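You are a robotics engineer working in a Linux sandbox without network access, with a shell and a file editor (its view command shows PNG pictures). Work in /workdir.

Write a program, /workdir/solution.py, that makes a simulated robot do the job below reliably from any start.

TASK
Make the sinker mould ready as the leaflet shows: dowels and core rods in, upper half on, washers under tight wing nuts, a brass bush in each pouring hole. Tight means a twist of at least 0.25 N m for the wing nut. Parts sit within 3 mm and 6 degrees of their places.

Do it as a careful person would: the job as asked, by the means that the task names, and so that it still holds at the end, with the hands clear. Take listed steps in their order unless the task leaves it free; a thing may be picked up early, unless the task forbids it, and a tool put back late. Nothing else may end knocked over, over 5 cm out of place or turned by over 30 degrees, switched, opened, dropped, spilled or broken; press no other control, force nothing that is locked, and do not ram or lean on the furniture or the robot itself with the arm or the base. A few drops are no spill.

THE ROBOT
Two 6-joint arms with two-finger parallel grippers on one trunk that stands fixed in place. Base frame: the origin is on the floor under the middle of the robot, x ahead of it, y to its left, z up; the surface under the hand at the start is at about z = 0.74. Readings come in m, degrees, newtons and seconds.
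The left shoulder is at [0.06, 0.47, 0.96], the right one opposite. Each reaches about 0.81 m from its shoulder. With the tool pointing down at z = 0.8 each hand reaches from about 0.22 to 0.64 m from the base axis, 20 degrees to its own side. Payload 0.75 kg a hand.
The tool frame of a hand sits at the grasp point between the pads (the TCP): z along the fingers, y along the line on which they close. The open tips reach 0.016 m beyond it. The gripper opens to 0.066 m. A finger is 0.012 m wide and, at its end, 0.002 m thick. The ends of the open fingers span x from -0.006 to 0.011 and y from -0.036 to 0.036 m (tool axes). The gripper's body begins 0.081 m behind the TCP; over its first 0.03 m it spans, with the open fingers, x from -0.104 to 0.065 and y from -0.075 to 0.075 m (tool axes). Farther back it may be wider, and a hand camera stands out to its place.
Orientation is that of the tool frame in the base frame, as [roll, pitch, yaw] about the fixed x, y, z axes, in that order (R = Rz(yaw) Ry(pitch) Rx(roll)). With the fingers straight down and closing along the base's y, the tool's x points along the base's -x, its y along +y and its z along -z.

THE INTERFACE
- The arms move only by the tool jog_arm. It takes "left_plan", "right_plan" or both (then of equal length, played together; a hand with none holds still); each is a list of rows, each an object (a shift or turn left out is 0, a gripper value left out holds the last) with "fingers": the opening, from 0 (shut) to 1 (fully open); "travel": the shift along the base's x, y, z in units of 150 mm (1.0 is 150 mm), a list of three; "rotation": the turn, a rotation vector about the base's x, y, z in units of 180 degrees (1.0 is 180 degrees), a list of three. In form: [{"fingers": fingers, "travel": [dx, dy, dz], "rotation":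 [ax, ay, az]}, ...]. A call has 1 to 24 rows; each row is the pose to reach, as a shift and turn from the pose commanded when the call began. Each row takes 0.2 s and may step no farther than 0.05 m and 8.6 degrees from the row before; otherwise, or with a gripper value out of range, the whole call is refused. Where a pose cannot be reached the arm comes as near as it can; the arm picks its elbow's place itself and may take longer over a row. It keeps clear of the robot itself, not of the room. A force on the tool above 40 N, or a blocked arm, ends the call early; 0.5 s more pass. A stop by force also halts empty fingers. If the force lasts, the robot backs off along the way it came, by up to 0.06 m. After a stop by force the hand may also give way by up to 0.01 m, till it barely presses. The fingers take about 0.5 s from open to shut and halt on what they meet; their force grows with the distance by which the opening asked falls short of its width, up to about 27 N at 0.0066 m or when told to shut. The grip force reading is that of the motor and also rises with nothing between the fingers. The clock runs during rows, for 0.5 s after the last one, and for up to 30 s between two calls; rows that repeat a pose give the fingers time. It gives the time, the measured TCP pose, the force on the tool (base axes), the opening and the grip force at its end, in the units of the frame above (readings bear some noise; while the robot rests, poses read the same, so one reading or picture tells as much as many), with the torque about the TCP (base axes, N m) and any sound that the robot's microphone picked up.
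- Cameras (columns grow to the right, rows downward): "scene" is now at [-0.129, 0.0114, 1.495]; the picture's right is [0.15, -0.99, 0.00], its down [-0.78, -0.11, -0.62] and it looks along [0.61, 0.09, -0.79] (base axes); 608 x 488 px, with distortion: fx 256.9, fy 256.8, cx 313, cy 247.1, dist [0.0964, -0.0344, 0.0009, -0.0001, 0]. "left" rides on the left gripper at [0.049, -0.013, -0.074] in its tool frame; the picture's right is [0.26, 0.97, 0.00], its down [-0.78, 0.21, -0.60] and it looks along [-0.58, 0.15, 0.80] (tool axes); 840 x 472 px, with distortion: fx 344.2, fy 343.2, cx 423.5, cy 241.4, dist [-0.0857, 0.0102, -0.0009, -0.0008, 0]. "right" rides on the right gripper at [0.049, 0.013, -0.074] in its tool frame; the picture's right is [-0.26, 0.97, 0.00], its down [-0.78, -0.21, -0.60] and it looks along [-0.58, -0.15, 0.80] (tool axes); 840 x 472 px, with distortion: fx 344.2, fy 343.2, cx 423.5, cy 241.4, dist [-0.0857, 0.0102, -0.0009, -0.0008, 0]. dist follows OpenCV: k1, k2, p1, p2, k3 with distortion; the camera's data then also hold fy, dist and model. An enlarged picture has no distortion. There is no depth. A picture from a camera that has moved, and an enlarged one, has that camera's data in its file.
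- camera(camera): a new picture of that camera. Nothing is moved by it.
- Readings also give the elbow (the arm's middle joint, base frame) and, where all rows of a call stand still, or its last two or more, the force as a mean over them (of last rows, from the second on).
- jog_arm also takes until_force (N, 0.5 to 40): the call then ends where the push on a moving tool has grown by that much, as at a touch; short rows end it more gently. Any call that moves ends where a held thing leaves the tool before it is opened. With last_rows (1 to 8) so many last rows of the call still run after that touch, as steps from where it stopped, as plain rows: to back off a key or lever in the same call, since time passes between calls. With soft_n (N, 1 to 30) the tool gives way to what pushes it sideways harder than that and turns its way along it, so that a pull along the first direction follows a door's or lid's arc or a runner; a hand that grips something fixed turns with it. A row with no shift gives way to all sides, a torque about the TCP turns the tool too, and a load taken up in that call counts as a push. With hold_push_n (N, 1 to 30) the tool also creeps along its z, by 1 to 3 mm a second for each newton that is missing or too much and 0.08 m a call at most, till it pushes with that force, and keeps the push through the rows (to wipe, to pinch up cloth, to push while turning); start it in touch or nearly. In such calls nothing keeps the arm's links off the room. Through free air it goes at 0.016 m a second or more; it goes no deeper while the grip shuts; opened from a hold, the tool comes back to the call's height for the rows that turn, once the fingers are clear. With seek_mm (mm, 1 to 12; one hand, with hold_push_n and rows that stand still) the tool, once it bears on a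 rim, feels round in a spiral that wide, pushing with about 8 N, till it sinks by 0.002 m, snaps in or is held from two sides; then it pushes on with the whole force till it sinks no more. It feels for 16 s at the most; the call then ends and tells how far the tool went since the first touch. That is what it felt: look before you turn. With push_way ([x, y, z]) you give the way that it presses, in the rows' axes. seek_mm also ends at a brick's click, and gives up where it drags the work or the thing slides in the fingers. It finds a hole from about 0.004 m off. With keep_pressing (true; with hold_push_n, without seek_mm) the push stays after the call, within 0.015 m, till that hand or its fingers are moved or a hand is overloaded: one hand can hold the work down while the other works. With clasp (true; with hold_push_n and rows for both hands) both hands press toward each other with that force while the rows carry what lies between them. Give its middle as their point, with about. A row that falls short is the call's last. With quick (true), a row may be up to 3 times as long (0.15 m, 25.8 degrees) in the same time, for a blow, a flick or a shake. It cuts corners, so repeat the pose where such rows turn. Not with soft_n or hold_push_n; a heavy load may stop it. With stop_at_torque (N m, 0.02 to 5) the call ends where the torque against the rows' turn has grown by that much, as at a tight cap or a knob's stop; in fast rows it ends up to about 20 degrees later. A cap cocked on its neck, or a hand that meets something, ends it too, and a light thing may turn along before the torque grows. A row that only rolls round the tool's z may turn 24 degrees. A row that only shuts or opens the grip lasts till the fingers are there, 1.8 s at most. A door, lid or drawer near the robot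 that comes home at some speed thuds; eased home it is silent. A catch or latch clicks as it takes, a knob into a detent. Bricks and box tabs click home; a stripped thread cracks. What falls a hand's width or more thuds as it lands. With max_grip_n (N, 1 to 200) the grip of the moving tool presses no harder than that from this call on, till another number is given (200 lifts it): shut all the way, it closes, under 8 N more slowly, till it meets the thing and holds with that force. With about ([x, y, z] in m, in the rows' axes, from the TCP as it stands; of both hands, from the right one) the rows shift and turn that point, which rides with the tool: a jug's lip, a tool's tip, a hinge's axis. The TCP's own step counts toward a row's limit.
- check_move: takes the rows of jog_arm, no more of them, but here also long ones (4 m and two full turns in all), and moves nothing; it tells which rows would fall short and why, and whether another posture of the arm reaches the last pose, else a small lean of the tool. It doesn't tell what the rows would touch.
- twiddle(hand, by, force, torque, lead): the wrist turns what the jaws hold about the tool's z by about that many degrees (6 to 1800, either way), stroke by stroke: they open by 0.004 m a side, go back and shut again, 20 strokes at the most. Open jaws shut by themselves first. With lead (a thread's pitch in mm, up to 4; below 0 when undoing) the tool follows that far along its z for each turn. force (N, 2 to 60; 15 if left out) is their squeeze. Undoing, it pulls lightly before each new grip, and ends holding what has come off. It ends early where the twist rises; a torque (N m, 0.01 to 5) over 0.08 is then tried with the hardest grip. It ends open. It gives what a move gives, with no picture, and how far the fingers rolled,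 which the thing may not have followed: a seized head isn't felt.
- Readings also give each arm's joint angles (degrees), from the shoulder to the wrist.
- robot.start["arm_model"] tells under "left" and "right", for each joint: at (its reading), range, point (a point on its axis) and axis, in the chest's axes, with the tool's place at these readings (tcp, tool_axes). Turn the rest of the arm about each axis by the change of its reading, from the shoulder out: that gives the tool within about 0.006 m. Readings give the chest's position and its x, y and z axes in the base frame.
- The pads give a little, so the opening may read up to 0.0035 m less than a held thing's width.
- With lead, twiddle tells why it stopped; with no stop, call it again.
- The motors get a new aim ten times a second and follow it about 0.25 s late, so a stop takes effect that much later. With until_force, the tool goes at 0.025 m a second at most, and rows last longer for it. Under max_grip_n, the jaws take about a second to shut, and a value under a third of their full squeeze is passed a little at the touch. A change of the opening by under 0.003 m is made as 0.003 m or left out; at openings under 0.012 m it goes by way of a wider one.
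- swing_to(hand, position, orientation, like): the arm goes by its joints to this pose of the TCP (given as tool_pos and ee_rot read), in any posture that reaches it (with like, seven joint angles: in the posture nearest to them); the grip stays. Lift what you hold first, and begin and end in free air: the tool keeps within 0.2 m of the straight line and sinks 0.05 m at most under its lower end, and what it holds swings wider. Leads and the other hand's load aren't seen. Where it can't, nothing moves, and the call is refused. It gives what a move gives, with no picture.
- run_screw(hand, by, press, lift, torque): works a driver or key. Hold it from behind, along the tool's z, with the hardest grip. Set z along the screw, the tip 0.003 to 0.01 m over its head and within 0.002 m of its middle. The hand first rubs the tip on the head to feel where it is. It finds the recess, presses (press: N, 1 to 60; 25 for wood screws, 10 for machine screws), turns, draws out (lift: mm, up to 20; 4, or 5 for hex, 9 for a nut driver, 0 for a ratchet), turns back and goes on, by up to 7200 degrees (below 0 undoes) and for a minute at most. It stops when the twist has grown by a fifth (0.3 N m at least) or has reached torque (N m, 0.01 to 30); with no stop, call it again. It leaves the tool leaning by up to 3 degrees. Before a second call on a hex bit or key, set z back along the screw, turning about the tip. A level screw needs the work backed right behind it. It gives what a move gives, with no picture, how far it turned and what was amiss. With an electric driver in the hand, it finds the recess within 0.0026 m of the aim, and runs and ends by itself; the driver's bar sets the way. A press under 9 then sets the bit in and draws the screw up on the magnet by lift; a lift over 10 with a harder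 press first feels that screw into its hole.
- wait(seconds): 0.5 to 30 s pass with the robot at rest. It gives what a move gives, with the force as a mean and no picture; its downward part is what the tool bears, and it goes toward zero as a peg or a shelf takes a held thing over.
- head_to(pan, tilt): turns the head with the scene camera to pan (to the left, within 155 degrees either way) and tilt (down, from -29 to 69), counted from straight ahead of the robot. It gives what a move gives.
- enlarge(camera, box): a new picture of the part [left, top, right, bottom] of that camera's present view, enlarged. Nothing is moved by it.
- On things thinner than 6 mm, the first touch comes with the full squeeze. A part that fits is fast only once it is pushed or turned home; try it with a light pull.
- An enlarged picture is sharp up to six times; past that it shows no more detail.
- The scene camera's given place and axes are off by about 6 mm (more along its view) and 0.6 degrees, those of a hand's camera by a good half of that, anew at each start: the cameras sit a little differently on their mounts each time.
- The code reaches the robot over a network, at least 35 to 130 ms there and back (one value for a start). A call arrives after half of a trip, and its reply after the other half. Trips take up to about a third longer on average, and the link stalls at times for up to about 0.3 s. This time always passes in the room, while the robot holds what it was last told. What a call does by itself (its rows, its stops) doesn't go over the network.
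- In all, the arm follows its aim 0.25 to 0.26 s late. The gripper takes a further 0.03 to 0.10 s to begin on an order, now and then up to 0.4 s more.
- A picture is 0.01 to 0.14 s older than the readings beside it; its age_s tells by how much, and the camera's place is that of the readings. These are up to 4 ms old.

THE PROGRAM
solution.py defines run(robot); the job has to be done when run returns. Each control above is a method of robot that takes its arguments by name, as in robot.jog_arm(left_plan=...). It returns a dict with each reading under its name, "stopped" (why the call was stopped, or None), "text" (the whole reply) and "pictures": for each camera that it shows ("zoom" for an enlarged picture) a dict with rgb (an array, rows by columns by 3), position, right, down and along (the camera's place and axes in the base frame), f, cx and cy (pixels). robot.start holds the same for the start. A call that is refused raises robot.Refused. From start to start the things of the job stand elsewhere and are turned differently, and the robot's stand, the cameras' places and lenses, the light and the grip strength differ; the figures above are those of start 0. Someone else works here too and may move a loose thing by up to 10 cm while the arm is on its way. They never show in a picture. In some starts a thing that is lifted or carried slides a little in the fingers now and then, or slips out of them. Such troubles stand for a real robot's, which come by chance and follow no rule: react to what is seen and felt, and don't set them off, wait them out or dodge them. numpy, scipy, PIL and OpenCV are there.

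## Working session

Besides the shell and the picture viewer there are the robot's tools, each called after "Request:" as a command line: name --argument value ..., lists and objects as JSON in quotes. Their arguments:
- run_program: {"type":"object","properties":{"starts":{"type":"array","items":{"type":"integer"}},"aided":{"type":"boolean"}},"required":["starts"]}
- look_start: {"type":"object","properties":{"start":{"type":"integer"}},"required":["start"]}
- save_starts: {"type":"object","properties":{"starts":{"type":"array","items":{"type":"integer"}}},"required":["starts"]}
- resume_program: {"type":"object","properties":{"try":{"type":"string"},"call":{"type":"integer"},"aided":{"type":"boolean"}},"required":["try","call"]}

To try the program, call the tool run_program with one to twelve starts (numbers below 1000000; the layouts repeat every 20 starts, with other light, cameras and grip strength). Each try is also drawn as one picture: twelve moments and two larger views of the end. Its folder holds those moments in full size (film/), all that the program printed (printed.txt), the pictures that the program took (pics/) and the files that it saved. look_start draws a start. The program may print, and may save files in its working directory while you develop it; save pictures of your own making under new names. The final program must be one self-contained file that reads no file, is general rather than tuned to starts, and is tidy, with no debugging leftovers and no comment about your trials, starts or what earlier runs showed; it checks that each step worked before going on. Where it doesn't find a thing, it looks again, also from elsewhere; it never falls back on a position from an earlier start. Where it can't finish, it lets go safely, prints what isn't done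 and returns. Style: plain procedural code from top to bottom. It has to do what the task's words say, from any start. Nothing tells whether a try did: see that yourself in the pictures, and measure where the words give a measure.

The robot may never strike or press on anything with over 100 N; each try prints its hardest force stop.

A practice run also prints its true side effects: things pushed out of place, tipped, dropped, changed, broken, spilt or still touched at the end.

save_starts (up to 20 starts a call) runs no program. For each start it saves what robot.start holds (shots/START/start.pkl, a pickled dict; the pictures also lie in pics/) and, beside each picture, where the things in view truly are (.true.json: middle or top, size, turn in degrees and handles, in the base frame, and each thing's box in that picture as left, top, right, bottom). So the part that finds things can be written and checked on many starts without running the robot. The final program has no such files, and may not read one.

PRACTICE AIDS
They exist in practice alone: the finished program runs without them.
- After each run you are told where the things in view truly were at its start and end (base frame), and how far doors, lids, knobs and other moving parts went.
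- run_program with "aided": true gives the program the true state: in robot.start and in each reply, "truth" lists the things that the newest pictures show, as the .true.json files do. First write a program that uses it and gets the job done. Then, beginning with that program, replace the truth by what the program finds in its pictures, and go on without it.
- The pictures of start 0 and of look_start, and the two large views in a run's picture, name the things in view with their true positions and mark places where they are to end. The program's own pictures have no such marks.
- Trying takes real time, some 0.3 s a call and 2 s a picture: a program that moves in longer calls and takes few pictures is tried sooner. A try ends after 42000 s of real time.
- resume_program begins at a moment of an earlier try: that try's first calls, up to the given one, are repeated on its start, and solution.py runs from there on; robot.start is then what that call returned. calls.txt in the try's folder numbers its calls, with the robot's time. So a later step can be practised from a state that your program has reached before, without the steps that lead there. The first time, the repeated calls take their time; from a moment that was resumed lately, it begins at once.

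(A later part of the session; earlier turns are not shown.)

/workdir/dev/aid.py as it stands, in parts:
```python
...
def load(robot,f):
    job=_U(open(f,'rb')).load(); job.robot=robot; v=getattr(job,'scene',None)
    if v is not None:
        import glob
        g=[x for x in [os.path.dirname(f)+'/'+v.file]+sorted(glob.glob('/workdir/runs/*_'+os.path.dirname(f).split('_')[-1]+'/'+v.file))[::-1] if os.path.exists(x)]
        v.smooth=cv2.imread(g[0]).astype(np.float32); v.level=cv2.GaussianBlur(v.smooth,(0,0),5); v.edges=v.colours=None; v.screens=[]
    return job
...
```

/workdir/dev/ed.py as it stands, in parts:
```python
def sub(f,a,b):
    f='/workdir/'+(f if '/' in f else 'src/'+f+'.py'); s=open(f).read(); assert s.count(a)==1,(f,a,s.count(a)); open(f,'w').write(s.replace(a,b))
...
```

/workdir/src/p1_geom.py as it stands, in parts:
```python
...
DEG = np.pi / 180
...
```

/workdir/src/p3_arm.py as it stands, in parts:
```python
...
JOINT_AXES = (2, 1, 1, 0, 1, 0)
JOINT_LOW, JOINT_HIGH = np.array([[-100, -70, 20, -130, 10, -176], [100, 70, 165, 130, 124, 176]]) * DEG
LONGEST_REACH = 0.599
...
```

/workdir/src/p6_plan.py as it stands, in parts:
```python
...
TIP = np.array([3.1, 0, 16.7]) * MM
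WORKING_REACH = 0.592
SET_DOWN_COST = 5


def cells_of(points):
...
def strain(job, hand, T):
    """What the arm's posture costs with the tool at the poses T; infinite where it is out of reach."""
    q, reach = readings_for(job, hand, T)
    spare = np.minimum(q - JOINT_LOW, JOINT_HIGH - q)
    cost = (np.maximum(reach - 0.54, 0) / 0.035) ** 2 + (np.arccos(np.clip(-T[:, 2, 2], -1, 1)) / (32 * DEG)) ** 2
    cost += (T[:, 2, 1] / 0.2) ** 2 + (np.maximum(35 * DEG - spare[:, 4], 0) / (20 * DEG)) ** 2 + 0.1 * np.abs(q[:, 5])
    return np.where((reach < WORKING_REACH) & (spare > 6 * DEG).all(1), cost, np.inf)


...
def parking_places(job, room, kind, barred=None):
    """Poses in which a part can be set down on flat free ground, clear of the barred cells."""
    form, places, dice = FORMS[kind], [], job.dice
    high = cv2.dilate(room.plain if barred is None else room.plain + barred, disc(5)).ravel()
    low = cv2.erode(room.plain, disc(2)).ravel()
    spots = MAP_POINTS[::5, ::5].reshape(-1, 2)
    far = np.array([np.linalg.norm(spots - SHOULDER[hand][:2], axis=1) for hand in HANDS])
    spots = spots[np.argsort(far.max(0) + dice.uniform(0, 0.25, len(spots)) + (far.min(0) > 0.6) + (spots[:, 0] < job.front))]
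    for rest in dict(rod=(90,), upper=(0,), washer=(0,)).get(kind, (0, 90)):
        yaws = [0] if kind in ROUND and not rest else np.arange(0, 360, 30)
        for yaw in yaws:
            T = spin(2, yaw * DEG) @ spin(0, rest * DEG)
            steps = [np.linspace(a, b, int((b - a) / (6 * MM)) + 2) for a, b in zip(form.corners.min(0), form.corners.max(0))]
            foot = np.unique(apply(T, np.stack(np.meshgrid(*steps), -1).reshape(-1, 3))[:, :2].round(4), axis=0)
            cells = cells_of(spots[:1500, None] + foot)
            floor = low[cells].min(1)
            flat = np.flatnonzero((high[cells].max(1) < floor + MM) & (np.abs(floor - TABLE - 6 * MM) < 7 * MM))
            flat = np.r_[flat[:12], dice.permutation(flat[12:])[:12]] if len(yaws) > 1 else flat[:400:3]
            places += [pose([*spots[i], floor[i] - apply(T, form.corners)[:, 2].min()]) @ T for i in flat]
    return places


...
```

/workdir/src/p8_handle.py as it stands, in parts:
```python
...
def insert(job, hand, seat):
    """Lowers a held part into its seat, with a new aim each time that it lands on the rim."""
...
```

```bash
cd /workdir; cat src/p7_*.py src/p9_*.py
```

```text
# ---------------------------------------------------------------- moving

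PARKED = {hand: pose([0.25, SHOULDER[hand][1], 1.05]) @ DOWN for hand in HANDS}


def take_reply(job, hand, reply):
    arm = job.arms[hand]
    note_readings(job, reply)
    if reply["stopped"] or "out of reach" in reply["text"]:
        arm.aim, arm.astray = arm.q, True
        raise Trouble(f"the {hand} arm stopped: {reply['stopped'] or 'out of reach'}")


def send(job, hand, aims, opening=None, **options):
    """Commands the joint angles in aims one after the other."""
    arm = job.arms[hand]
    start, poses = chain(hand, arm.aim)[0], []
    for a, b in zip([arm.aim] + aims, aims):
        count = 1
        while True:
            path = [chain(hand, a + (b - a) * i / count)[0] for i in range(count + 1)]
            steps = np.array([gap(*pair) for pair in zip(path[1:], path)])
            excess = max(np.linalg.norm(steps[:, :3], axis=1).max() / 0.04, np.linalg.norm(steps[:, 3:], axis=1).max() / 0.146)
            if excess <= 1:
                break
            count = int(count * excess) + 1
        poses += path[1:]
    grip = {}
    if opening is not None:
        arm.asked = min(opening, FULL_OPENING)
        grip["fingers"] = arm.asked / FULL_OPENING
    while poses:
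        steps = [gap(T, start) for T in poses[:20]]
        rows = [dict(travel=list(d[:3] / 0.15), rotation=list(d[3:] / np.pi), **grip) for d in steps]
        take_reply(job, hand, job.robot.jog_arm(**{hand + "_plan": rows}, **options))
        start, poses = poses[len(steps) - 1], poses[20:]
    arm.aim = aims[-1]


def swing(job, hand, aim):
    """Commands joint angles directly, after which the commanded pose is known for sure."""
    arm, T = job.arms[hand], chain(hand, aim)[0]
    angles = Rotation.from_matrix(T[:3, :3]).as_euler("xyz", degrees=True)
    like = np.insert(aim / DEG * ([1] * 6 if hand == "right" else [-1, 1, 1, -1, 1, -1]), 2, 0)
    take_reply(job, hand, job.robot.swing_to(hand=hand, position=list(T[:3, 3]), orientation=list(angles), like=list(like)))
    arm.aim, arm.astray = aim, False


def aim_for(arm, hand, q, last):
    """The command under which the joints come from the readings last to rest at q, for all their sag and friction."""
    arm.way = np.where(np.abs(q - last) > 0.02 * DEG, np.sign(q - last), arm.way)
    return q + yielding(hand, q, arm.load) + arm.way * FRICTION_LAG


def follow(job, hand, path, rest=0, **options):
    """Goes through a list of joint readings; a joint that turns back has its slack taken up first."""
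    arm = job.arms[hand]
    before = arm.way
    aims = [aim_for(arm, hand, path[0], arm.q)]
    if (arm.way != before)[1:3].any():
        aims.insert(0, arm.q + yielding(hand, arm.q, arm.load) + 0.7 * arm.way * FRICTION_LAG)
    aims += [aim_for(arm, hand, q, last) for q, last in zip(path[1:], path)]
    send(job, hand, aims + aims[-1:] * rest, **options)


def creep(job, hand, T, point=TIP):
    """Makes a short move that brings a point of the tool exactly to its place.

    The shoulder sticks too much for that, so it stays as it is and the tool leans a little instead.
    """
    arm, q = job.arms[hand], solve(job, hand, T)
    stay = arm.q[1] - q[1]
    if abs(stay) < 2 * DEG:
        tool, points, axes = chain(hand, q)
        effect = np.vstack([np.cross(axes, apply(tool, point) - points).T / 0.01, axes.T])
        q += np.insert(np.linalg.lstsq(np.delete(effect, 1, 1), -stay * effect[:, 1], rcond=None)[0], 1, stay)
        arm.way[1] = 0
    swing(job, hand, aim_for(arm, hand, q, arm.q))


def line_to(job, hand, T, pace):
    """The joint readings along the straight way to T, about pace apart."""
    start = tool_of(job, hand)
    d = gap(T, start)
    count = int(max(np.linalg.norm(d[:3]) / pace, np.linalg.norm(d[3:]) / (6 * DEG))) + 1
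    return [readings_for(job, hand, nudge(start, d * i / count))[0] for i in range(1, count)] + [solve(job, hand, T)]


def glide(job, hand, T, pace=10 * MM, **options):
    follow(job, hand, line_to(job, hand, T, pace), **options)


def set_jaws(job, hand, opening):
    send(job, hand, [job.arms[hand].aim], opening)


def lifted(job, hand, T, height):
    """T raised along the fingers' faces, and drawn toward the shoulder as far as the reach demands."""
    T = pose(height * unit(EZ - T[2, 1] * T[:3, 1])) @ T
    excess = readings_for(job, hand, T)[1] - LONGEST_REACH + 2 * MM
    return pose(max(excess, 0) * unit(SHOULDER[hand] - apply(T, -WRIST_TO_TCP * EZ))) @ T


def route_to(job, hand, q):
    """Joint readings that lead to q, over whatever stands in the way."""
    arm, heights = job.arms[hand], room_of(job).body
    points = np.vstack(hand_points(FULL_OPENING) + hand_points(0)[:1])
    if arm.held:
        points = np.vstack([points, apply(arm.held.T, FORMS[arm.held.kind].point[::5])])
    ends, routes = [tool_of(job, hand), tool_of(job, hand, q)], []
    for floor in TABLE + np.array([0, 0.07, 0.1, 0.13, 0.17, 0.22, 0.3]):
        rises = [max(0, floor - apply(T, points)[:, 2].min()) for T in ends]
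        corners = [readings_for(job, hand, lifted(job, hand, T, rise))[0] for T, rise in zip(ends, rises)]
        corners = [arm.q] + [np.clip(corner, JOINT_LOW, JOINT_HIGH) for corner in corners] + [q]
        poses = np.array([tool_of(job, hand, a + (b - a) * share) for a, b, count in zip(corners, corners[1:], (4, 30, 4))
                          for share in np.linspace(0, 1, count)])
        space, wanted = headroom(heights, poses, points), 0.022
        for T, there in zip(ends, space[[0, -1]]):
            away = np.linalg.norm((poses - T)[:, :2] @ np.array([[0.05, 0], [0, 0.05], [0, 0], [1, 1]]), axis=1).max(-1)
            wanted = np.minimum(wanted, there - 3 * MM + 0.5 * away)
        routes.append((min(0, (space - wanted).min()), corners[1:]))
        if routes[-1][0] == 0:
            break
    return max(routes, key=lambda way: way[0])[1]


def regain(job, hand):
    """After a stop, lifts the hand and gives it a known command again."""
    arm = job.arms[hand]
    if arm.astray:
        arm.aim, arm.way = arm.q, np.zeros(6)
        T = tool_of(job, hand)
        glide(job, hand, lifted(job, hand, T, np.clip(TABLE + 0.2 - T[2, 3], 0.001, 0.09)))
        swing(job, hand, aim_for(arm, hand, arm.q, arm.q))


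def go(job, hand, q, opening=None):
    regain(job, hand)
    arm, path = job.arms[hand], []
    for corner in route_to(job, hand, q):
        if np.abs(corner - (path[-1] if path else arm.q)).max() > 0.3 * DEG:
            path.append(corner)
    arm.parked = False
    follow(job, hand, path or [q], rest=1, opening=opening)


def park(job, hand):
    if not job.arms[hand].parked:
        go(job, hand, joints_for(hand, PARKED[hand])[0])
        job.arms[hand].parked = True


def travel(job, hand, T, opening=None):
    """Takes a hand to a pose in free air, with the other one out of the way."""
    q = solve(job, hand, T)
    park(job, HANDS[1 - HANDS.index(hand)])
    go(job, hand, q, opening)


# ---------------------------------------------------------------- the job

def new_job(robot):
    job = Record(robot=robot, arms={}, things=[], green={}, front=0.22, error=np.zeros(FIRST_THING),
                 clutter=np.full(MAP_SIZE, TABLE, np.float32), dice=np.random.default_rng(0))
    for kind in FITTINGS[:3] + tuple(kind for kind, count in PARTS.items() for _ in range(count)):
        first = FIRST_THING + 6 * len(job.things)
        job.things.append(Record(kind=kind, T=None, hand=None, seat=None, sure=False, slot=slice(first, first + 6)))
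    job.base = job.things[0]
    job.P = np.zeros((job.things[-1].slot.stop,) * 2)
    job.P[SCENE, SCENE] = doubt(6, 0.55)
    for hand in HANDS:
        read = read_pose(robot.start, hand)
        job.arms[hand] = Record(read=read, mount=inverse(read) @ camera_pose(robot.start["pictures"][hand]),
                                held=None, load=0, asked=FULL_OPENING, astray=True, parked=False)
        job.P[ZEROS[hand], ZEROS[hand]] = np.diag(np.array([0.8, 0.4, 0.4, 2.6, 2.6, 2.6]) * DEG) ** 2
        job.P[STAND[hand], STAND[hand]] = doubt(np.array([9, 3, 2]), np.array([0.3, 0.4, 0.05]))
        job.P[LOCAL[hand], LOCAL[hand]] = LOCAL_DOUBT
        job.P[MOUNT[hand], MOUNT[hand]] = doubt(np.array([3, 3.2, 4.5]), 0.3)
    note_readings(job, robot.start)
    return job



def calibrate(job):
    """Shows each hand's camera the bench from several sides, which tells how the arm differs from its readings."""
    for hand, side in zip(HANDS, (1, -1)):
        for i, (x, y, yaw, lean) in enumerate(((0.36, 0.13, -140, 0), (0.4, 0.1, -70, -20), (0.42, 0.3, -20, -30),
                                               (0.42, 0.35, 50, 15), (0.4, 0.2, 100, 0))):
            travel(job, hand, pose([x, side * y, TABLE + 0.16]) @ spin(2, side * yaw * DEG) @ spin(1, lean * DEG) @ DOWN)
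            look(job, hand, rough=i < 3)


def view_from_above(job, point, distance=0.075):
    """Takes the hand that has the easiest way there over a point, and gives its view."""
    poses = np.array([pose(point) @ spin(2, yaw * DEG) @ spin(1, lean * DEG) @ DOWN @ pose(-distance * EZ)
                      for yaw in range(0, 360, 15) for lean in range(-30, 41, 10)])
    cost = np.array([strain(job, hand, poses) + 0.5 * np.abs(readings_for(job, hand, poses)[0] - job.arms[hand].q).max(1)
                     for hand in HANDS]) + 3 * crowding(room_of(job), poses, FULL_OPENING)
    if cost.min() == np.inf:
        raise Trouble("no hand gets there to look")
    side, best = np.unravel_index(cost.argmin(), cost.shape)
    travel(job, HANDS[side], poses[best], FULL_OPENING)
    return look(job, HANDS[side])


def inspect(job, thing):
    view = view_from_above(job, thing.T[:3, 3])
    thing.sure = bool(sight(job, view, thing)) if thing.kind == "upper" else identify(job, view, thing)
    if thing.sure:
        sight(job, job.scene, thing)


def move_part(job, things, seats, barred=None):
    """Takes one of some parts a step toward one of the seats, or to a parking place if there are none."""
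    kind = things[0].kind
    route = plan_route(job, kind, [job.base.T @ seat for seat in seats], barred)
    move = min((best_move(job, thing, route) for thing in things), key=lambda move: move.cost)
    if move.cost == np.inf:
        raise Trouble(f"no grip for a {kind}")
    move = pick_up(job, move, route)
    index, turned = best_place(job, move, route)
    if index >= len(seats):
        set_down(job, move.hand, route.places[index] @ turned)
        return
    if kind == "nut":
        screw_on(job, move.hand, seats[index])
    else:
        insert(job, move.hand, seats[index] @ turned)
        let_go(job, move.hand, seats[index] @ turned)
    if not move.thing.sure or not is_seated(job, move.thing, seats[index]):
        raise Trouble(f"the {kind} does not sit right")
    move.thing.seat = seats[index]
    if kind == "upper":
        move.thing.T, job.base.kind = None, "mould"


def fit_kind(job, kind):
    while True:
        loose = [thing for thing in known(job, kind) if thing.seat is None]
        if not loose:
            break
        for thing in loose:
            if not thing.sure:
                inspect(job, thing)
        move_part(job, loose, [seat for seat in SEATS[kind] if not any(np.array_equal(thing.seat, seat) for thing in known(job, kind))])


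def bring_mould_near(job):
    for _ in range(10):
        strokes = plan_drags(job)
        if not strokes:
            break
        drag(job, strokes[0])
```

```bash
cd /workdir; cat src/p8_*.py; cat dev/e8.py dev/e6.py dev/aid.py dev/trace.py dev/mk.sh dev/logwrap.py
```

```text
# ---------------------------------------------------------------- picking up and putting down

UPPER_MASS = 0.5
# How far above its seat a part first meets the mould, and the points of the part that meet it (millimetres).
ENTRY = dict(dowel=15, rod=3.5, upper=28, washer=12, nut=8, bush=7.6)
LEADS = dict(dowel=[(0, 0, -15)], rod=[(0, 0, -10), (0, 0, 37)], upper=[(x, 0, -8) for x in STUD_X],
             washer=[(0, 0, -2)], nut=[(0, 0, -10)], bush=[(0, 0, -11)])
# How far a part that has been let into its seat may be from it.
SEAT_PLAY = {kind: doubt(np.array([0.4, 1.2 if kind == "rod" else 0.4, 2.5]), 0.5) for kind in PARTS}


def opening_for(room, T, width):
    """The widest opening for which the finger tips have room at T."""
    spaces = np.array([tip_room(room.tips, T[None], width, play)[0] for play in PLAYS])
    return width + PLAYS[np.argmax(spaces > min(spaces.max(), 0) - MM)]


def grip_pose(job, move):
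    """The tool's pose for a move's grip, with the finger tips just clear of the ground, and the opening to come with."""
    room, T = room_of(job, move.thing), move.thing.T @ move.turn @ move.grip.T
    opening = opening_for(room, T, move.grip.width)
    space = tip_room(room.plain.ravel(), T[None], move.grip.width, opening - move.grip.width)[0]
    return lifted(job, move.hand, T, np.clip(0.7 * MM - space, 0, move.grip.leeway)), opening


def come_down(job, hand, T, point):
    """Lowers a point of the tool the last centimetre, making up for what the first steps missed."""
    extra = np.zeros(3)
    for height in (11, 7, 3, 0, 0, 0):
        goal = lifted(job, hand, T, height * MM)
        creep(job, hand, pose(extra) @ goal, point)
        off = apply(tool_of(job, hand), point) - apply(goal, point)
        if not height and off[2] < 0.6 * MM:
            break
        extra -= off * ([0.4, 0.4, 0] if height else [0, 0, 0.8])


def is_gripping(arm):
    return arm.opening > arm.asked + 0.7 * MM


def check_loose(job, hand, thing):
    if not follow_up(job, look(job, hand, thing), thing, (0.7, 1.5), (3, 6)):
        thing.sure = False
        raise Trouble(f"the {thing.kind} is not where it was")


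def check_held(job, hand, view=None):
    thing = job.arms[hand].held
    if not follow_up(job, view or look(job, hand), thing, (0.4, 1.5), (2.5, 9)):
        raise Trouble(f"the {thing.kind} is not seen in the hand")


def pick_up(job, move, route):
    """Takes a part in the hand; gives the move, which is chosen anew if a closer look speaks against it."""
    thing = move.thing
    for _ in range(3):
        T, opening = grip_pose(job, move)
        travel(job, move.hand, lifted(job, move.hand, T, 0.05), opening)
        check_loose(job, move.hand, thing)
        costs = grip_costs(job, room_of(job, thing), [thing.T], move.turn[None], [move.grip])[0]
        if costs[0, HANDS.index(move.hand), 0] < move.effort + 2:
            break
        move = best_move(job, thing, route)
        if move.cost == np.inf:
            raise Trouble(f"no grip for the {thing.kind}")
    else:
        raise Trouble(f"no steady grip for the {thing.kind}")
    hand, arm = move.hand, job.arms[move.hand]
    glide(job, hand, lifted(job, hand, grip_pose(job, move)[0], 0.016), rest=1)
    check_loose(job, hand, thing)
    T, opening = grip_pose(job, move)
    set_jaws(job, hand, opening)
    come_down(job, hand, T, TIP)
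    set_jaws(job, hand, move.grip.shut)
    if not (is_gripping(arm) and -4.5 * MM < arm.opening - move.grip.width < 3 * MM):
        set_jaws(job, hand, opening)
        glide(job, hand, lifted(job, hand, T, 0.04))
        thing.sure = False
        raise Trouble(f"the fingers missed the {thing.kind}")
    meant = inverse(move.grip.T)
    held = nudge(meant, gap(inverse(tool_of(job, hand)) @ thing.T @ move.turn, meant) * [1, 0, 1, 0, 1, 0])
    believe(job, thing, held, doubt(0.8, 8 if thing.kind == "nut" else 2.5), hand)
    arm.held, arm.load, thing.seat = thing, UPPER_MASS * (thing.kind == "upper"), None
    glide(job, hand, lifted(job, hand, T, 0.045), 7 * MM, rest=1)
    check_held(job, hand)
    return move


def let_go(job, hand, seat=None):
    """Opens the hand, draws it up and looks how the part has come to rest, which may be in a seat."""
    arm = job.arms[hand]
    thing, T = arm.held, tool_of(job, hand)
    opening = opening_for(room_of(job), T, arm.opening + MM)
    if seat is None:
        believe(job, thing, place_of(job, thing), doubt(0.7, 2))
    else:
        believe(job, thing, job.base.T @ seat, both(job.base.T[:3, :3]) @ SEAT_PLAY[thing.kind] @ both(job.base.T[:3, :3].T))
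    arm.held, arm.load, thing.sure = None, 0, False
    if thing.kind == "upper":
        follow(job, hand, [arm.q])
    set_jaws(job, hand, opening)
    glide(job, hand, lifted(job, hand, T, 0.04), 7 * MM, rest=1)
    thing.sure = bool(follow_up(job, look(job, hand, thing), thing, (0.1, 1), (3, 10)))


def set_down(job, hand, goal):
    thing = job.arms[hand].held
    travel(job, hand, lifted(job, hand, goal @ inverse(thing.T), 0.035))
    glide(job, hand, lifted(job, hand, goal @ inverse(thing.T), 0.015), rest=1)
    check_held(job, hand)
    come_down(job, hand, raised(goal, -0.3 * MM) @ inverse(thing.T), thing.T[:3, 3])
    let_go(job, hand)


def misfit(job, thing, seat):
    """How far each leading point of a part is from where it belongs."""
    leads = np.array(LEADS[thing.kind]) * MM
    return apply(place_of(job, thing), leads) - apply(job.base.T @ seat, leads)


def hold_over(job, hand, seat, height):
    """Holds a part some millimetres over a seat."""
    thing = job.arms[hand].held
    lead = apply(thing.T, np.mean(LEADS[thing.kind], 0) * MM)
    creep(job, hand, raised(job.base.T @ seat, height * MM) @ inverse(thing.T), lead)


def check_both(job, hand):
    """Finds a held part and the mould in one picture; the upper half hides the mould from the hand's own camera."""
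    thing, view = job.arms[hand].held, look(job, hand, job.base)
    check_held(job, hand, view)
    if thing.kind == "upper":
        view = glance(job, job.base.T[:3, 3] + 0.04 * EZ)
    if not follow_up(job, view, job.base, (0.3, 0.1), (2.5, 1.5)):
        raise Trouble("the mould is not where it was")
    if thing.kind == "upper":
        sight(job, view, thing)


def line_up(job, hand, seat, extra):
    """Brings a held part just over where it enters a seat; extra gathers what the aim has to lead by."""
    thing = job.arms[hand].held
    height = ENTRY[thing.kind] + 2.5
    for tries in range(8):
        for more in (6, 3, 0):
            hold_over(job, hand, pose(extra) @ seat, height + more)
        if not tries:
            check_both(job, hand)
        off = misfit(job, thing, seat) @ job.base.T[:3, :3] - height * MM * EZ
        if np.linalg.norm(off[:, :2], axis=1).max() < (0.4 + 0.07 * tries) * MM:
            break
        extra -= off.mean(0) * (0.6 if tries else 0.3)


def insert(job, hand, seat):
    """Lowers a held part into its seat, with a new aim each time that it lands on the rim."""
    thing, extra = job.arms[hand].held, np.zeros(3)
    entry = ENTRY[thing.kind]
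    travel(job, hand, lifted(job, hand, job.base.T @ seat @ inverse(thing.T), (entry + 25) * MM))
    check_both(job, hand)
    glide(job, hand, raised(job.base.T @ seat, (entry + 6) * MM) @ inverse(thing.T), 6 * MM)
    for tries in range(8):
        aim = pose(np.r_[job.dice.normal(size=2), 0] * 0.12 * tries * MM) @ seat
        line_up(job, hand, aim, extra)
        for depth in (1, 4, 7):
            hold_over(job, hand, pose(extra) @ aim, entry - depth)
            height = misfit(job, thing, seat)[:, 2].max() / MM
            if height < entry - 3 or height > entry - depth + 4:
                break
        if thing.kind == "upper":
            check_both(job, hand)
        if thing.kind == "nut" or misfit(job, thing, seat)[:, 2].max() < max(entry - 2.5, 1.5) * MM:
            break
    else:
        raise Trouble(f"the {thing.kind} does not go in")
    for height in [] if thing.kind in ("nut", "washer") else [*range(int(entry) - 10, 0, -5), -1, -4, -7]:
        if misfit(job, thing, seat)[:, 2].mean() < 0.8 * MM:
            break
        hold_over(job, hand, pose(extra) @ aim, height)


def twist(job, hand, angle, step, limit):
    """Rolls the wrist clockwise in rows of step; tells whether the torque grew by limit on the way."""
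    arm = job.arms[hand]
    axis, count = chain(hand, arm.aim)[0][:3, 2], int(np.ceil(angle / step))
    rows = [dict(rotation=list(axis * angle * (i + 1) / count / np.pi)) for i in range(count)]
    reply = job.robot.jog_arm(**{hand + "_plan": rows}, stop_at_torque=limit)
    note_readings(job, reply)
    arm.aim = arm.aim + angle * np.eye(6)[5]
    return reply


def is_seated(job, thing, seat):
    goal = job.base.T @ seat
    askew = angle_between(thing.T[:3, 2], goal[:3, 2])
    return np.linalg.norm(thing.T[:3, 3] - goal[:3, 3]) < 2.5 * MM and askew < 5 * DEG


def compliance(hand, q):
    T, points, axes = chain(hand, q)
    J = np.cross(axes, T[:3, 3] - points).T
    return J / STIFFNESS @ J.T


def drag(job, stroke):
    """Takes the base by one end, eases its weight and draws it along a stroke, pulling as hard as it takes."""
    hand, arm, base = stroke.hand, job.arms[stroke.hand], job.base
    travel(job, hand, lifted(job, hand, base.T @ stroke.grip, 0.06), FULL_OPENING)
    check_loose(job, hand, base)
    glide(job, hand, lifted(job, hand, base.T @ stroke.grip, 0.025), rest=1)
    glide(job, hand, base.T @ stroke.grip, 6 * MM, rest=1)
    set_jaws(job, hand, 0)
    first = tool_of(job, hand)
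    held, shown = inverse(first) @ base.T, base.T
    end = np.array([stroke.end * DRAG_X, BLOCK_Y * MM, 17 * MM])
    goal = on_base(stroke.states[-1], *end[:2])
    pull = 4 * unit(goal - apply(base.T, end)[:2])
    for _ in range(len(stroke.states) + 8):
        T = tool_of(job, hand)
        step = goal - apply(T, TIP)[:2]
        if np.linalg.norm(step) < 6 * MM or arm.opening < 0.045:
            break
        step *= min(1, 0.012 / np.linalg.norm(step))
        wanted = pose(np.r_[apply(T, TIP)[:2] + step, apply(first, TIP)[2]]) @ spin(2, yaw_of(T @ held) - yaw_of(shown))
        q, reach = readings_for(job, hand, wanted @ pose(R=first[:3, :3]) @ pose(-TIP))
        if reach > LONGEST_REACH:
            break
        aim = q + yielding(hand, q, 0, np.r_[pull, 8]) + np.sign(q - arm.q) * FRICTION_LAG * [1, 1, 1, 0, 0, 0]
        send(job, hand, [(aim + arm.aim) / 2, aim, aim])
        short = step - (apply(tool_of(job, hand), TIP) - apply(T, TIP))[:2]
        pull = pull + 0.8 * np.linalg.solve(compliance(hand, q)[:2, :2], short)
        pull *= min(1, 28 / np.linalg.norm(pull))
    for _ in range(2):
        send(job, hand, [arm.q + yielding(hand, arm.q, 0)] * 2)
    T = tool_of(job, hand)
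    believe(job, base, pose([*(T @ held)[:2, 3], TABLE]) @ spin(2, yaw_of(T @ held)), doubt(0.01, 0.01))
    set_jaws(job, hand, FULL_OPENING)
    glide(job, hand, lifted(job, hand, T, 0.07), rest=1)
    if not follow_up(job, look(job, hand, base), base, (7, 3.5), (14, 7)):
        raise Trouble("the base is not where it was drawn")
def tn(job,hand,seat):
    r=[e[2] for e in job.robot._log if 'left_tool_pos' in e[2]][-1]; arm=job.arms[hand]; g=(job.base.T@seat)[:3,3]
    t=sorted([t for t in r.get('truth',[]) if t['name']=='wing nut'],key=lambda t:np.linalg.norm(t['centre']-g))[:1]
    P(job,'  q6 %.1f lag %.2f'%(arm.q[5]/DEG,(arm.aim[5]-arm.q[5])/DEG),'M',r[hand+'_moment'],'F',arm.force,'o',r[hand+'_opening'],'tip',mm(apply(inverse(job.base.T@seat)@tool_of(job,hand),TIP*[.48,0,1])),[(x['centre'],x['yaw'],x['tilt']) for x in t],r['stopped'])
def screw_on(job,hand,seat):
    arm=job.arms[hand]; nut=arm.held
    q=readings_for(job,hand,job.base.T@seat@inverse(nut.T))[0]
    insert(job,hand,seat@spin(2,q[5]+160*DEG)); tn(job,hand,seat)
    for k in range(5): twist(job,hand,64*DEG,8*DEG,.3); tn(job,hand,seat)
    flush(job); save(job,f'c{_n(job)}')
    believe(job,nut,place_of(job,nut),doubt(1,2)); arm.held=None
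    for k in range(3):
        set_jaws(job,hand,.056); swing(job,hand,arm.aim-np.pi*np.eye(6)[5]); tn(job,hand,seat)
        follow_up(job,look(job,hand),nut,(1,5),(3,15)); P(job,'nut',mm(apply(inverse(job.base.T@seat),nut.T[:3,3])))
        set_jaws(job,hand,0); tn(job,hand,seat); twist(job,hand,np.pi,8*DEG,.3); tn(job,hand,seat); nut.T=nut.T@spin(2,np.pi)
    raise Trouble('enough')
def run(robot):
    job=load(robot,'/workdir/runs/021_start55/c131.pkl')
    for a in job.arms.values(): a.asked=a.opening
    try: fit_kind(job,'nut')
    finally: flush(job); save(job,f'c{_n(job)}')
def run(robot):
    job=new_job(robot)
    for h in HANDS: swing(job,h,joints_for(h,PARKED[h])[0]); job.arms[h].parked=True; job.arms[h].bias=np.zeros(6)
    v=job.scene=scene_view(job); job.front=front_edge(job,v); discover(job,v); chart_clutter(job,v)
    calibrate(job); chart_clutter(job,v)
    for i,th in enumerate(sorted(known(job,*PARTS),key=lambda t:t.T[1,3])):
        try: inspect(job,th)
        except Trouble as e: print(th.kind,e); continue
    try:
        bring_mould_near(job)
        for kind in ('dowel','rod','upper','washer'): fit_kind(job,kind)
    finally: flush(job); save(job,f'c{_n(job)}')

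# ---- practice helpers
np.set_printoptions(precision=2,suppress=True,linewidth=200)
import pickle,time,os
U6=np.repeat([1e3,1/DEG],3)
NAMES={'sinker mould base':'base','core rod':'rod','brass sprue bush':'bush','upper mould half':'upper','steel dowel':'dowel','thick washer':'washer','wing nut':'nut'}
def ori(p,yaw=0,tilt=0): return pose(p)@spin(2,yaw*DEG)@spin(1,tilt*DEG)@DOWN
class _P(pickle.Pickler):
    def persistent_id(s,o): return 'R' if o is Record else None
class _U(pickle.Unpickler):
    def persistent_load(s,i): return Record
def _n(job): return getattr(job.robot,'_n',0)
def save(job,name):
    r,v=job.robot,getattr(job,'scene',None); job.robot=None
    if v is not None:
        if not hasattr(v,'file'): v.file=f'scene{getattr(r,"_n",0)}.jpg'; cv2.imwrite(v.file,v.smooth.astype(np.uint8),[1,97]); v.dir=os.getcwd()
        job.scene=Record(**{k:x for k,x in vars(v).items() if k not in('smooth','level','edges','colours')})
    _P(open(name+'.pkl','wb')).dump(job); job.robot,job.scene=r,v
def load(robot,f):
    job=_U(open(f,'rb')).load(); job.robot=robot; v=getattr(job,'scene',None)
    if v is not None:
        import glob
        g=[x for x in [os.path.dirname(f)+'/'+v.file]+sorted(glob.glob('/workdir/runs/*_'+os.path.dirname(f).split('_')[-1]+'/'+v.file))[::-1] if os.path.exists(x)]
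        v.smooth=cv2.imread(g[0]).astype(np.float32); v.level=cv2.GaussianBlur(v.smooth,(0,0),5); v.edges=v.colours=None; v.screens=[]
    return job
def overlay(job,view,name):
    aim_view(job,view); im=(255*(view.smooth/255)**.7).astype(np.uint8)
    for th in known(job)+(fingers_of(job,view.camera) if view.camera!='scene' else []):
        for u,v in outline(view,FORMS[th.kind],place_of(job,th),blockers_for(job,view,th))[2]: cv2.circle(im,(int(u*16),int(v*16)),8,(255,0,255),-1,cv2.LINE_AA,4)
    cv2.imwrite(name+'.jpg',im[...,::-1])

# ---- tracing
PEND=[]; TRUTH=[]
def flush(job):
    while PEND: v,n=PEND.pop(); overlay(job,v,f'v{n}')
def wrap(name):
    def deco(f):
        old=globals()[name]; globals()[name]=lambda *a,**k: f(old,*a,**k)
    return deco
def P(job,*a): print(f'[{_n(job)}]',*a)
def mm(v): return np.round(np.asarray(v)*1e3,1).tolist()
def terr(job,th):
    L=job.robot._log; T=place_of(job,th); tr=next((e[2]['truth'] for e in L[::-1] if 'truth' in e[2]),[])
    c=[(np.array(t['centre'])-(th.kind in('base','mould'))*.03*EZ,t['tilt']) for t in tr if NAMES.get(t['name'])==th.kind.replace('mould','base')]
    if not c: return ''
    p,tilt=min(c,key=lambda x:np.linalg.norm(x[0]-T[:3,3]))
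    return f'err{mm(T[:3,3]-p)} tilt {angle_between(T[:3,2],EZ)/DEG:.0f}/{tilt:.0f}'
@wrap('hand_view')
def _(old,job,hand):
    flush(job); v=old(job,hand); PEND.append((v,_n(job))); return v
@wrap('glance')
def _(old,job,p):
    flush(job); v=old(job,p); PEND.append((v,_n(job))); return v
@wrap('send')
def _(old,job,*a,**k): flush(job); return old(job,*a,**k)
@wrap('swing')
def _(old,job,*a,**k): flush(job); return old(job,*a,**k)
@wrap('follow_up')
def _(old,job,view,th,*a):
    T0=th.T; f=old(job,view,th,*a)
    P(job,'  see',th.kind,'held' if th.hand else '',f'{f.support:.2f} w{f.weight:.0f}' if f else 'NOT SEEN',np.round(gap(th.T,T0)*U6,1).tolist(),terr(job,th)); return f
@wrap('inspect')
def _(old,job,th):
    T0=th.T; old(job,th); P(job,'inspect',th.kind,th.sure,mm(th.T[:3,3]) if th.T is not None else None,terr(job,th) if th.T is not None else '')
@wrap('pick_up')
def _(old,job,m,route):
    P(job,'PICK',m.thing.kind,mm(m.thing.T[:3,3]),'up',m.thing.T[2,:3].round(2).tolist(),m.hand,'grip',[g is m.grip for g in GRIPS[m.thing.kind]].index(True),f'cost {m.cost:.1f}/{m.effort:.1f}')
    return old(job,m,route)
@wrap('set_jaws')
def _(old,job,hand,o): old(job,hand,o); P(job,'  jaws',round(o*1e3,1),'->',round(job.arms[hand].opening*1e3,1),'N',job.robot._log[-1][2][hand+'_finger_force'])
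@wrap('misfit')
def _(old,job,th,goal):
    r=old(job,th,goal); P(job,'  misfit',mm(r),'F',job.arms[th.hand].force if th.hand else ''); return r
@wrap('set_down')
def _(old,job,hand,goal): P(job,'SET DOWN',mm(goal[:3,3]),goal[2,:3].round(1)); return old(job,hand,goal)
@wrap('insert')
def _(old,job,hand,seat): P(job,'INSERT',mm(seat[:3,3])); return old(job,hand,seat)
@wrap('is_seated')
def _(old,job,th,seat):
    r=old(job,th,seat); P(job,'SEATED',th.kind,r,np.round(gap(inverse(job.base.T)@th.T,seat)*U6,1)[:3].tolist()); return r
@wrap('move_part')
def _(old,job,*a):
    flush(job); save(job,f'c{_n(job)}'); return old(job,*a)
@wrap('drag')
def _(old,job,s):
    flush(job); save(job,f'c{_n(job)}'); P(job,'DRAG',s.hand,s.end,len(s.states),'tool z',s.grip[:3,2].round(2),'to',s.states[-1]*[1e3,1e3,1/DEG]); old(job,s)
    P(job,'  base at',mm(job.base.T[:2,3]),round(yaw_of(job.base.T)/DEG,1))
cd /workdir; if [ "$1" = e0 ]; then cat src/p[1-9]_*.py dev/aid.py > solution.py; else cat src/p[1-9]_*.py dev/aid.py dev/trace.py dev/$1.py dev/logwrap.py > solution.py; fi; python3 dev/undef.py

class _Logged:
    def __init__(s, robot):
        s._r = robot; s.start = robot.start; s.Refused = robot.Refused; s._log = []; s._n = 0
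        s._add('start', {}, robot.start)
    def _add(s, n, k, r):
        d = {a: b for a, b in r.items() if a != 'pictures'}
        d['pictures'] = {c: {a: b for a, b in p.items() if a != 'rgb'} for c, p in r.get('pictures', {}).items()}
        s._log.append((n, k, d))
    def note(s, **k): s._log.append(('note', k, {}))
    def __getattr__(s, n):
        def f(**k):
            r = getattr(s._r, n)(**k); s._n += 1; s._add(n, k, r); return r
        return f
_run = run
def run(robot):
    import pickle, sys, traceback, contextlib
    w = _Logged(robot)
    with open('out.txt', 'w', buffering=1) as f, contextlib.redirect_stdout(f):
        try: _run(w)
        except Exception: traceback.print_exc(file=f)
        finally: pickle.dump(w._log, open('log.pkl', 'wb'))
```

```bash
cd /workdir; python3 - <<'E'
import json,glob
for s in range(20):
    f=glob.glob(f'shots/{s}/**/*scene*.true.json',recursive=True)
    if not f: print(s,'none'); continue
    t=json.load(open(f[0])); t=t if isinstance(t,list) else t.get('things',t)
    L=sorted((round(x.get('centre',x.get('top'))[0],3),round(x.get('centre',x.get('top'))[1],2),x['name']) for x in t)
    print(s,L[:3])
E
cat dev/e9.py; cat dev/ed.py; cat dev/o.sh; cat dev/replay.py
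```

```text
0 [(0.304, 0.35, 'brass sprue bush'), (0.318, 0.29, 'brass sprue bush'), (0.32, -0.32, 'steel dowel')]
1 [(0.408, 0.45, 'brass sprue bush'), (0.418, -0.17, 'thick washer'), (0.423, 0.21, 'core rod')]
2 [(0.368, -0.2, 'steel dowel'), (0.425, -0.14, 'thick washer'), (0.425, -0.09, 'thick washer')]
3 [(0.409, 0.39, 'brass sprue bush'), (0.424, 0.43, 'brass sprue bush'), (0.43, 0.51, 'core rod')]
4 [(0.398, 0.4, 'brass sprue bush'), (0.412, 0.14, 'core rod'), (0.431, -0.42, 'steel dowel')]
5 [(0.404, 0.5, 'brass sprue bush'), (0.409, -0.2, 'steel dowel'), (0.411, -0.24, 'steel dowel')]
6 [(0.352, 0.45, 'brass sprue bush'), (0.366, -0.28, 'steel dowel'), (0.388, 0.26, 'core rod')]
7 [(0.358, -0.31, 'steel dowel'), (0.36, 0.39, 'core rod'), (0.389, 0.2, 'core rod')]
8 [(0.303, -0.31, 'steel dowel'), (0.317, 0.32, 'brass sprue bush'), (0.375, -0.29, 'thick washer')]
9 [(0.343, -0.33, 'steel dowel'), (0.356, 0.47, 'core rod'), (0.359, 0.27, 'brass sprue bush')]
10 [(0.393, -0.38, 'steel dowel'), (0.415, 0.15, 'core rod'), (0.431, -0.28, 'thick washer')]
11 [(0.353, 0.12, 'core rod'), (0.408, 0.4, 'core rod'), (0.425, -0.29, 'thick washer')]
12 [(0.355, 0.38, 'core rod'), (0.366, -0.35, 'steel dowel'), (0.416, -0.41, 'steel dowel')]
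13 [(0.355, -0.39, 'steel dowel'), (0.418, 0.18, 'core rod'), (0.425, -0.29, 'thick washer')]
14 [(0.368, 0.13, 'brass sprue bush'), (0.413, 0.37, 'core rod'), (0.425, -0.29, 'thick washer')]
15 [(0.347, -0.31, 'steel dowel'), (0.366, 0.44, 'core rod'), (0.367, -0.14, 'thick washer')]
16 [(0.416, 0.24, 'brass sprue bush'), (0.417, -0.29, 'steel dowel'), (0.419, 0.35, 'brass sprue bush')]
17 [(0.301, 0.38, 'brass sprue bush'), (0.369, 0.44, 'brass sprue bush'), (0.375, -0.24, 'thick washer')]
18 [(0.307, -0.42, 'upper mould half'), (0.315, 0.21, 'core rod'), (0.37, 0.34, 'brass sprue bush')]
19 [(0.307, -0.29, 'steel dowel'), (0.316, 0.3, 'brass sprue bush'), (0.352, 0.17, 'core rod')]
def run(robot):
    job=new_job(robot); rng=np.random.default_rng(0); out=[]
    for h in HANDS: job.arms[h].way=np.zeros(6); swing(job,h,joints_for(h,PARKED[h])[0])
    h='right'; T0=ori([.36,-.1,.95],0,0); swing(job,h,joints_for(h,T0)[0])
    while len(out)<260:
        T=pose([rng.uniform(.22,.45),rng.uniform(-.3,.2),rng.uniform(.75,.9)])@spin(2,rng.uniform(-np.pi,np.pi))@spin(1,rng.uniform(0,60)*DEG)@spin(2,rng.choice([0,np.pi])+rng.normal()*.2)@DOWN
        q,reach=joints_for(h,T); w=apply(T,[0,0,-.2])
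        if reach>.595 or np.any(q<JOINT_LOW) or np.any(q>JOINT_HIGH) or np.hypot(*w[:2])>.3: continue
        q0=joints_for(h,T0)[0]; ds=[gap(chain(h,q0+(q-q0)*i/8)[0],T0) for i in range(1,9)]
        try: r=robot.check_move(right_plan=[dict(travel=list(d[:3]/.15),rotation=list(d[3:]/np.pi)) for d in ds])['text']
        except robot.Refused as e: r='REF '+str(e)
        out.append((T,q,r))
    pickle.dump(out,open('chk.pkl','wb'))
def sub(f,a,b):
    f='/workdir/'+(f if '/' in f else 'src/'+f+'.py'); s=open(f).read(); assert s.count(a)==1,(f,a,s.count(a)); open(f,'w').write(s.replace(a,b))
def between(f,a,b,new):
    f='/workdir/'+(f if '/' in f else 'src/'+f+'.py'); s=open(f).read(); i=s.index(a); j=s.index(b,i) if b else len(s); open(f,'w').write(s[:i]+new+s[j:])
grep -v "^  File\|^    \|^Trace" /workdir/runs/$1/out.txt | cut -c1-${2:-150}
import sys,pickle,glob,os,time; sys.path.insert(0,'/workdir'); sys.path.insert(0,'/workdir/dev')
import solution
from solution import *
from util import session,rgb,montage,load as loadpic
SETS=[0,1,22,3,24,25,26,27,28,9,10,11,32,33,34,15,36,37,18,39]
class Replay:
    def __init__(s,n):
        s.P,s.L=session(f'/workdir/data/s{n}'); s.start=dict(s.L[0][2]); s.i=0; s.truth=s.start['truth']
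    def head_to(s,**k): return {}
    def nxt(s,name):
        p=s.P[s.i]; s.i+=1; rgb(p); return dict(p['read'],pictures={name:p})
    def camera(s,**k): return s.nxt('scene')
    def enlarge(s,**k): return s.nxt('zoom')
def errors(job,truth):
    out=[]
    for t in truth:
        k=NAMES.get(t['name']) or ('nut' if 'nut' in t['name'] and 'board' not in t['name'] else None)
        if not k: continue
        c=np.array(t['centre'])-(k=='base')*.03*EZ; c2=known(job,k)
        if not c2: out.append((k,np.full(3,999.),0,t['tilt'])); continue
        th=min(c2,key=lambda x:np.linalg.norm(x.T[:3,3]-c)); tilt=np.degrees(angle_between(th.T[:3,2],EZ))
        if k=='rod': tilt=abs(tilt-90); t=dict(t,tilt=0 if t['tilt']==90 else t['tilt'])
        if k in('base','upper'): tilt+=abs((yaw_of(th.T)/DEG-t['yaw']+180)%360-180)
        out.append((k,(th.T[:3,3]-c)*1e3,tilt,t['tilt']))
    return out
```

```bash
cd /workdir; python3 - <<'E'
import sys; sys.path.insert(0,'dev')
from ed import *
sub('p3_arm','[[-100, -70, 20, -130, 10, -176], [100, 70, 165, 130, 124, 176]]','[[-100, -70, 20, -130, 10, -174], [100, 70, 165, 130, 124, 174]]')
sub('p6_plan','''    return np.where((reach < WORKING_REACH) & (spare > 6 * DEG).all(1), cost, np.inf)''','''    body = T[:, :3] @ np.array([(0, 0, -0.05, 1), (-0.09, 0, -0.1, 1)]).T
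    clear = np.linalg.norm(np.maximum(body[:, ::2] - PLINTH_CORNER[:, None], 0), axis=1).min(1) > 0.124
    return np.where(clear & (reach < WORKING_REACH) & (spare > 6 * DEG).all(1), cost, np.inf)''')
sub('p6_plan','''WORKING_REACH = 0.592
''','''WORKING_REACH = 0.592
# The upper front edge of the robot's own plinth, as x and z.
PLINTH_CORNER = np.array([0.16, 0.76])
''')
sub('p6_plan','(spots[:, 0] < job.front))]','(spots[:, 0] < job.front + 0.04))]')
E
bash dev/mk.sh e8
```

```text
(no output)
```

Request:
resume_program --try "021_start55" --call 431 --aided true

```text
start 55: the program ran to its end; ended at 632 s after 14 calls; force stops 0; side effects: none; picture: runs/024_start55/film.png
truly, at the start (base frame, m): sinker mould base middle [0.398, 0.07, 0.77], turned 95.0 degrees; core rod middle [0.366, 0.441, 0.758], turned -163.0 degrees; brass sprue bush middle [0.462, 0.439, 0.763], turned 139.0 degrees; core rod middle [0.477, 0.533, 0.751], turned -5.0 degrees; brass sprue bush middle [0.573, 0.482, 0.751], turned 88.0 degrees; core rod middle [0.389, 0.37, 0.758], turned -91.0 degrees; brass sprue bush middle [0.499, 0.369, 0.765], turned -91.0 degrees; core rod middle [0.388, 0.324, 0.758], turned -91.0 degrees; brass sprue bush middle [0.412, 0.416, 0.763], turned -3.0 degrees; core rod middle [0.388, 0.278, 0.758], turned -91.0 degrees; brass sprue bush middle [0.411, 0.453, 0.763], turned -179.0 degrees; upper mould half middle [0.501, -0.226, 0.76], turned -87.0 degrees; steel dowel middle [0.347, -0.311, 0.767], turned -63.0 degrees; thick washer middle [0.367, -0.142, 0.761], turned -87.0 degrees; steel dowel middle [0.444, -0.19, 0.767], turned 66.0 degrees; thick washer middle [0.37, -0.202, 0.761], turned -87.0 degrees
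truly, at the end (base frame, m): sinker mould base middle [0.362, 0.048, 0.77], turned 111.0 degrees; core rod middle [0.383, -0.017, 0.772], turned 110.0 degrees; brass sprue bush middle [0.462, 0.439, 0.763], turned 139.0 degrees; core rod middle [0.335, 0.11, 0.772], turned 110.0 degrees; brass sprue bush middle [0.573, 0.482, 0.751], turned 88.0 degrees; core rod middle [0.347, 0.078, 0.772], turned 110.0 degrees; brass sprue bush middle [0.499, 0.369, 0.765], turned -91.0 degrees; core rod middle [0.371, 0.015, 0.772], turned 110.0 degrees; brass sprue bush middle [0.412, 0.416, 0.763], turned -3.0 degrees; core rod middle [0.359, 0.046, 0.772], turned 110.0 degrees; brass sprue bush middle [0.411, 0.453, 0.763], turned -179.0 degrees; upper mould half middle [0.346, 0.041, 0.78], turned 110.0 degrees; thick washer middle [0.382, -0.058, 0.79], turned -88.0 degrees; steel dowel middle [0.3, 0.12, 0.772], turned 167.0 degrees; thick washer middle [0.308, 0.141, 0.79], turned 142.0 degrees; wing nut middle [0.443, -0.293, 0.76], turned 109.0 degrees
```

```bash
cd /workdir; cat runs/024_start55/out.txt | cut -c1-200; ls runs/024_start55
```

```text
[0] PICK nut [379.9, -259.5, 761.1] up [-0.02, 1.0, 0.0] right grip 43 cost 9.7/2.0
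[3]   see nut  0.76 w179 [-2.1, -1.3, -1.0, 1.8, -2.1, -1.7] err[4.7, 5.2, 0.1] tilt 90/90
[5]   see nut  0.73 w191 [0.2, 0.1, -0.4, 2.2, -2.3, -1.3] err[4.9, 5.2, -0.3] tilt 89/90
[6]   jaws 48.4 -> 48.6 N 0.1
[13]   jaws 35.4 -> 37.0 N 6.7
Traceback (most recent call last):
  File "solution.py", line 1936, in run
    try: _run(w)
         ~~~~^^^
  File "solution.py", line 1915, in run
    try: fit_kind(job,'nut')
         ~~~~~~~~^^^^^^^^^^^
  File "solution.py", line 1800, in fit_kind
    move_part(job, loose, [seat for seat in SEATS[kind] if not any(np.array_equal(thing.seat, seat) for thing in known(job, kind))])
    ~~~~~~~~~^^^^^^^^^^^^^^^^^^^^^^^^^^^^^^^^^^^^^^^^^^^^^^^^^^^^^^^^^^^^^^^^^^^^^^^^^^^^^^^^^^^^^^^^^^^^^^^^^^^^^^^^^^^^^^^^^^^^^^^
  File "solution.py", line 1846, in <lambda>
    old=globals()[name]; globals()[name]=lambda *a,**k: f(old,*a,**k)
                                                        ~^^^^^^^^^^^^
  File "solution.py", line 1891, in _
    flush(job); save(job,f'c{_n(job)}'); return old(job,*a)
                                                ~~~^^^^^^^^
  File "solution.py", line 1775, in move_part
    move = pick_up(job, move, route)
  File "solution.py", line 1846, in <lambda>
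    old=globals()[name]; globals()[name]=lambda *a,**k: f(old,*a,**k)
                                                        ~^^^^^^^^^^^^
  File "solution.py", line 1876, in _
    return old(job,m,route)
  File "solution.py", line 1556, in pick_up
    glide(job, hand, lifted(job, hand, T, 0.045), 7 * MM, rest=1)
    ~~~~~^^^^^^^^^^^^^^^^^^^^^^^^^^^^^^^^^^^^^^^^^^^^^^^^^^^^^^^^
  File "solution.py", line 1402, in glide
    follow(job, hand, line_to(job, hand, T, pace), **options)
    ~~~~~~^^^^^^^^^^^^^^^^^^^^^^^^^^^^^^^^^^^^^^^^^^^^^^^^^^^
  File "solution.py", line 1375, in follow
    send(job, hand, aims + aims[-1:] * rest, **options)
    ~~~~^^^^^^^^^^^^^^^^^^^^^^^^^^^^^^^^^^^^^^^^^^^^^^^
  File "solution.py", line 1846, in <lambda>
    old=globals()[name]; globals()[name]=lambda *a,**k: f(old,*a,**k)
                                                        ~^^^^^^^^^^^^
  File "solution.py", line 1863, in _
    def _(old,job,*a,**k): flush(job); return old(job,*a,**k)
                                              ~~~^^^^^^^^^^^^
  File "solution.py", line 1347, in send
    take_reply(job, hand, job.robot.jog_arm(**{hand + "_plan": rows}, **options))
    ~~~~~~~~~~^^^^^^^^^^^^^^^^^^^^^^^^^^^^^^^^^^^^^^^^^^^^^^^^^^^^^^^^^^^^^^^^^^^
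  File "solution.py", line 1323, in take_reply
    raise Trouble(f"the {hand} arm stopped: {reply['stopped'] or 'out of reach'}")
<run_path>.Trouble: the right arm stopped: stopped in row 4 (right hand): the held thing left the tool; the commanded pose is now the measured one
c0.pkl
c14.pkl
calls.txt
film
film.png
log.pkl
out.txt
pics
printed.txt
solution.py
v3.jpg
v5.jpg
```

```bash
cd /workdir; python3 - <<'E'
import cv2,numpy as np,pickle
a=[cv2.imread(f'runs/024_start55/v{i}.jpg') for i in (3,5)]
print(a[0].shape)
cv2.imwrite('m.png',np.vstack(a))
L=pickle.load(open('runs/024_start55/log.pkl','rb'))
for n,k,d in L[5:]: print(n,d.get('right_tool_pos'),d.get('right_ee_rot'),d.get('right_opening'),d.get('right_finger_force'),[(t['centre'],t['yaw'],t['tilt']) for t in d.get('truth',[]) if 'wing' in t['name']], d.get('text','')[-150:] if d.get('stopped') else '')
E
```

```text
(475, 840, 3)
enlarge None None None None [([0.443, -0.293, 0.76], 109.0, 90), ([0.373, -0.266, 0.76], -147.0, 90)] 
jog_arm [0.3676, -0.2527, 0.7846] [-172.8, -46.0, -63.6] 0.0486 0.1 [([0.443, -0.293, 0.76], 109.0, 90), ([0.373, -0.266, 0.76], -147.0, 90)] 
swing_to [0.3672, -0.2523, 0.7792] [-168.6, -44.7, -67.8] 0.0486 0.2 [([0.443, -0.293, 0.76], 109.0, 90), ([0.373, -0.266, 0.76], -147.0, 90)] 
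swing_to [0.3682, -0.2514, 0.7758] [-167.8, -43.7, -67.8] 0.0486 0.1 [([0.443, -0.293, 0.76], 109.0, 90), ([0.373, -0.266, 0.76], -147.0, 90)] 
swing_to [0.368, -0.2523, 0.772] [-167.8, -42.9, -67.2] 0.0487 0.1 [([0.443, -0.293, 0.76], 109.0, 90), ([0.373, -0.266, 0.76], -147.0, 90)] 
swing_to [0.3704, -0.2509, 0.7717] [-167.9, -44.9, -68.1] 0.0487 0.3 [([0.443, -0.293, 0.76], 109.0, 90), ([0.373, -0.266, 0.76], -147.0, 90)] 
swing_to [0.3703, -0.2509, 0.7716] [-168.0, -44.1, -67.2] 0.0487 0.7 [([0.443, -0.293, 0.76], 109.0, 90), ([0.373, -0.266, 0.76], -147.0, 90)] 
swing_to [0.3702, -0.2508, 0.7718] [-167.7, -43.2, -66.2] 0.049 0.6 [([0.443, -0.293, 0.76], 109.0, 90), ([0.373, -0.266, 0.76], -147.0, 90)] 
jog_arm [0.3717, -0.2507, 0.7716] [-167.2, -42.7, -66.8] 0.037 6.7 [([0.443, -0.293, 0.76], 109.0, 90), ([0.377, -0.266, 0.76], -149.0, 90)] 
jog_arm [0.3687, -0.253, 0.7879] [-167.6, -43.6, -67.1] 0.035 0.1 [([0.443, -0.293, 0.76], 109.0, 90), ([0.375, -0.262, 0.759], -138.0, 121)]  [0.0, 0.0, 1.0]]
head pan, tilt: [-0.1, 51.9]
stopped in row 4 (right hand): the held thing left the tool; the commanded pose is now the measured one
```

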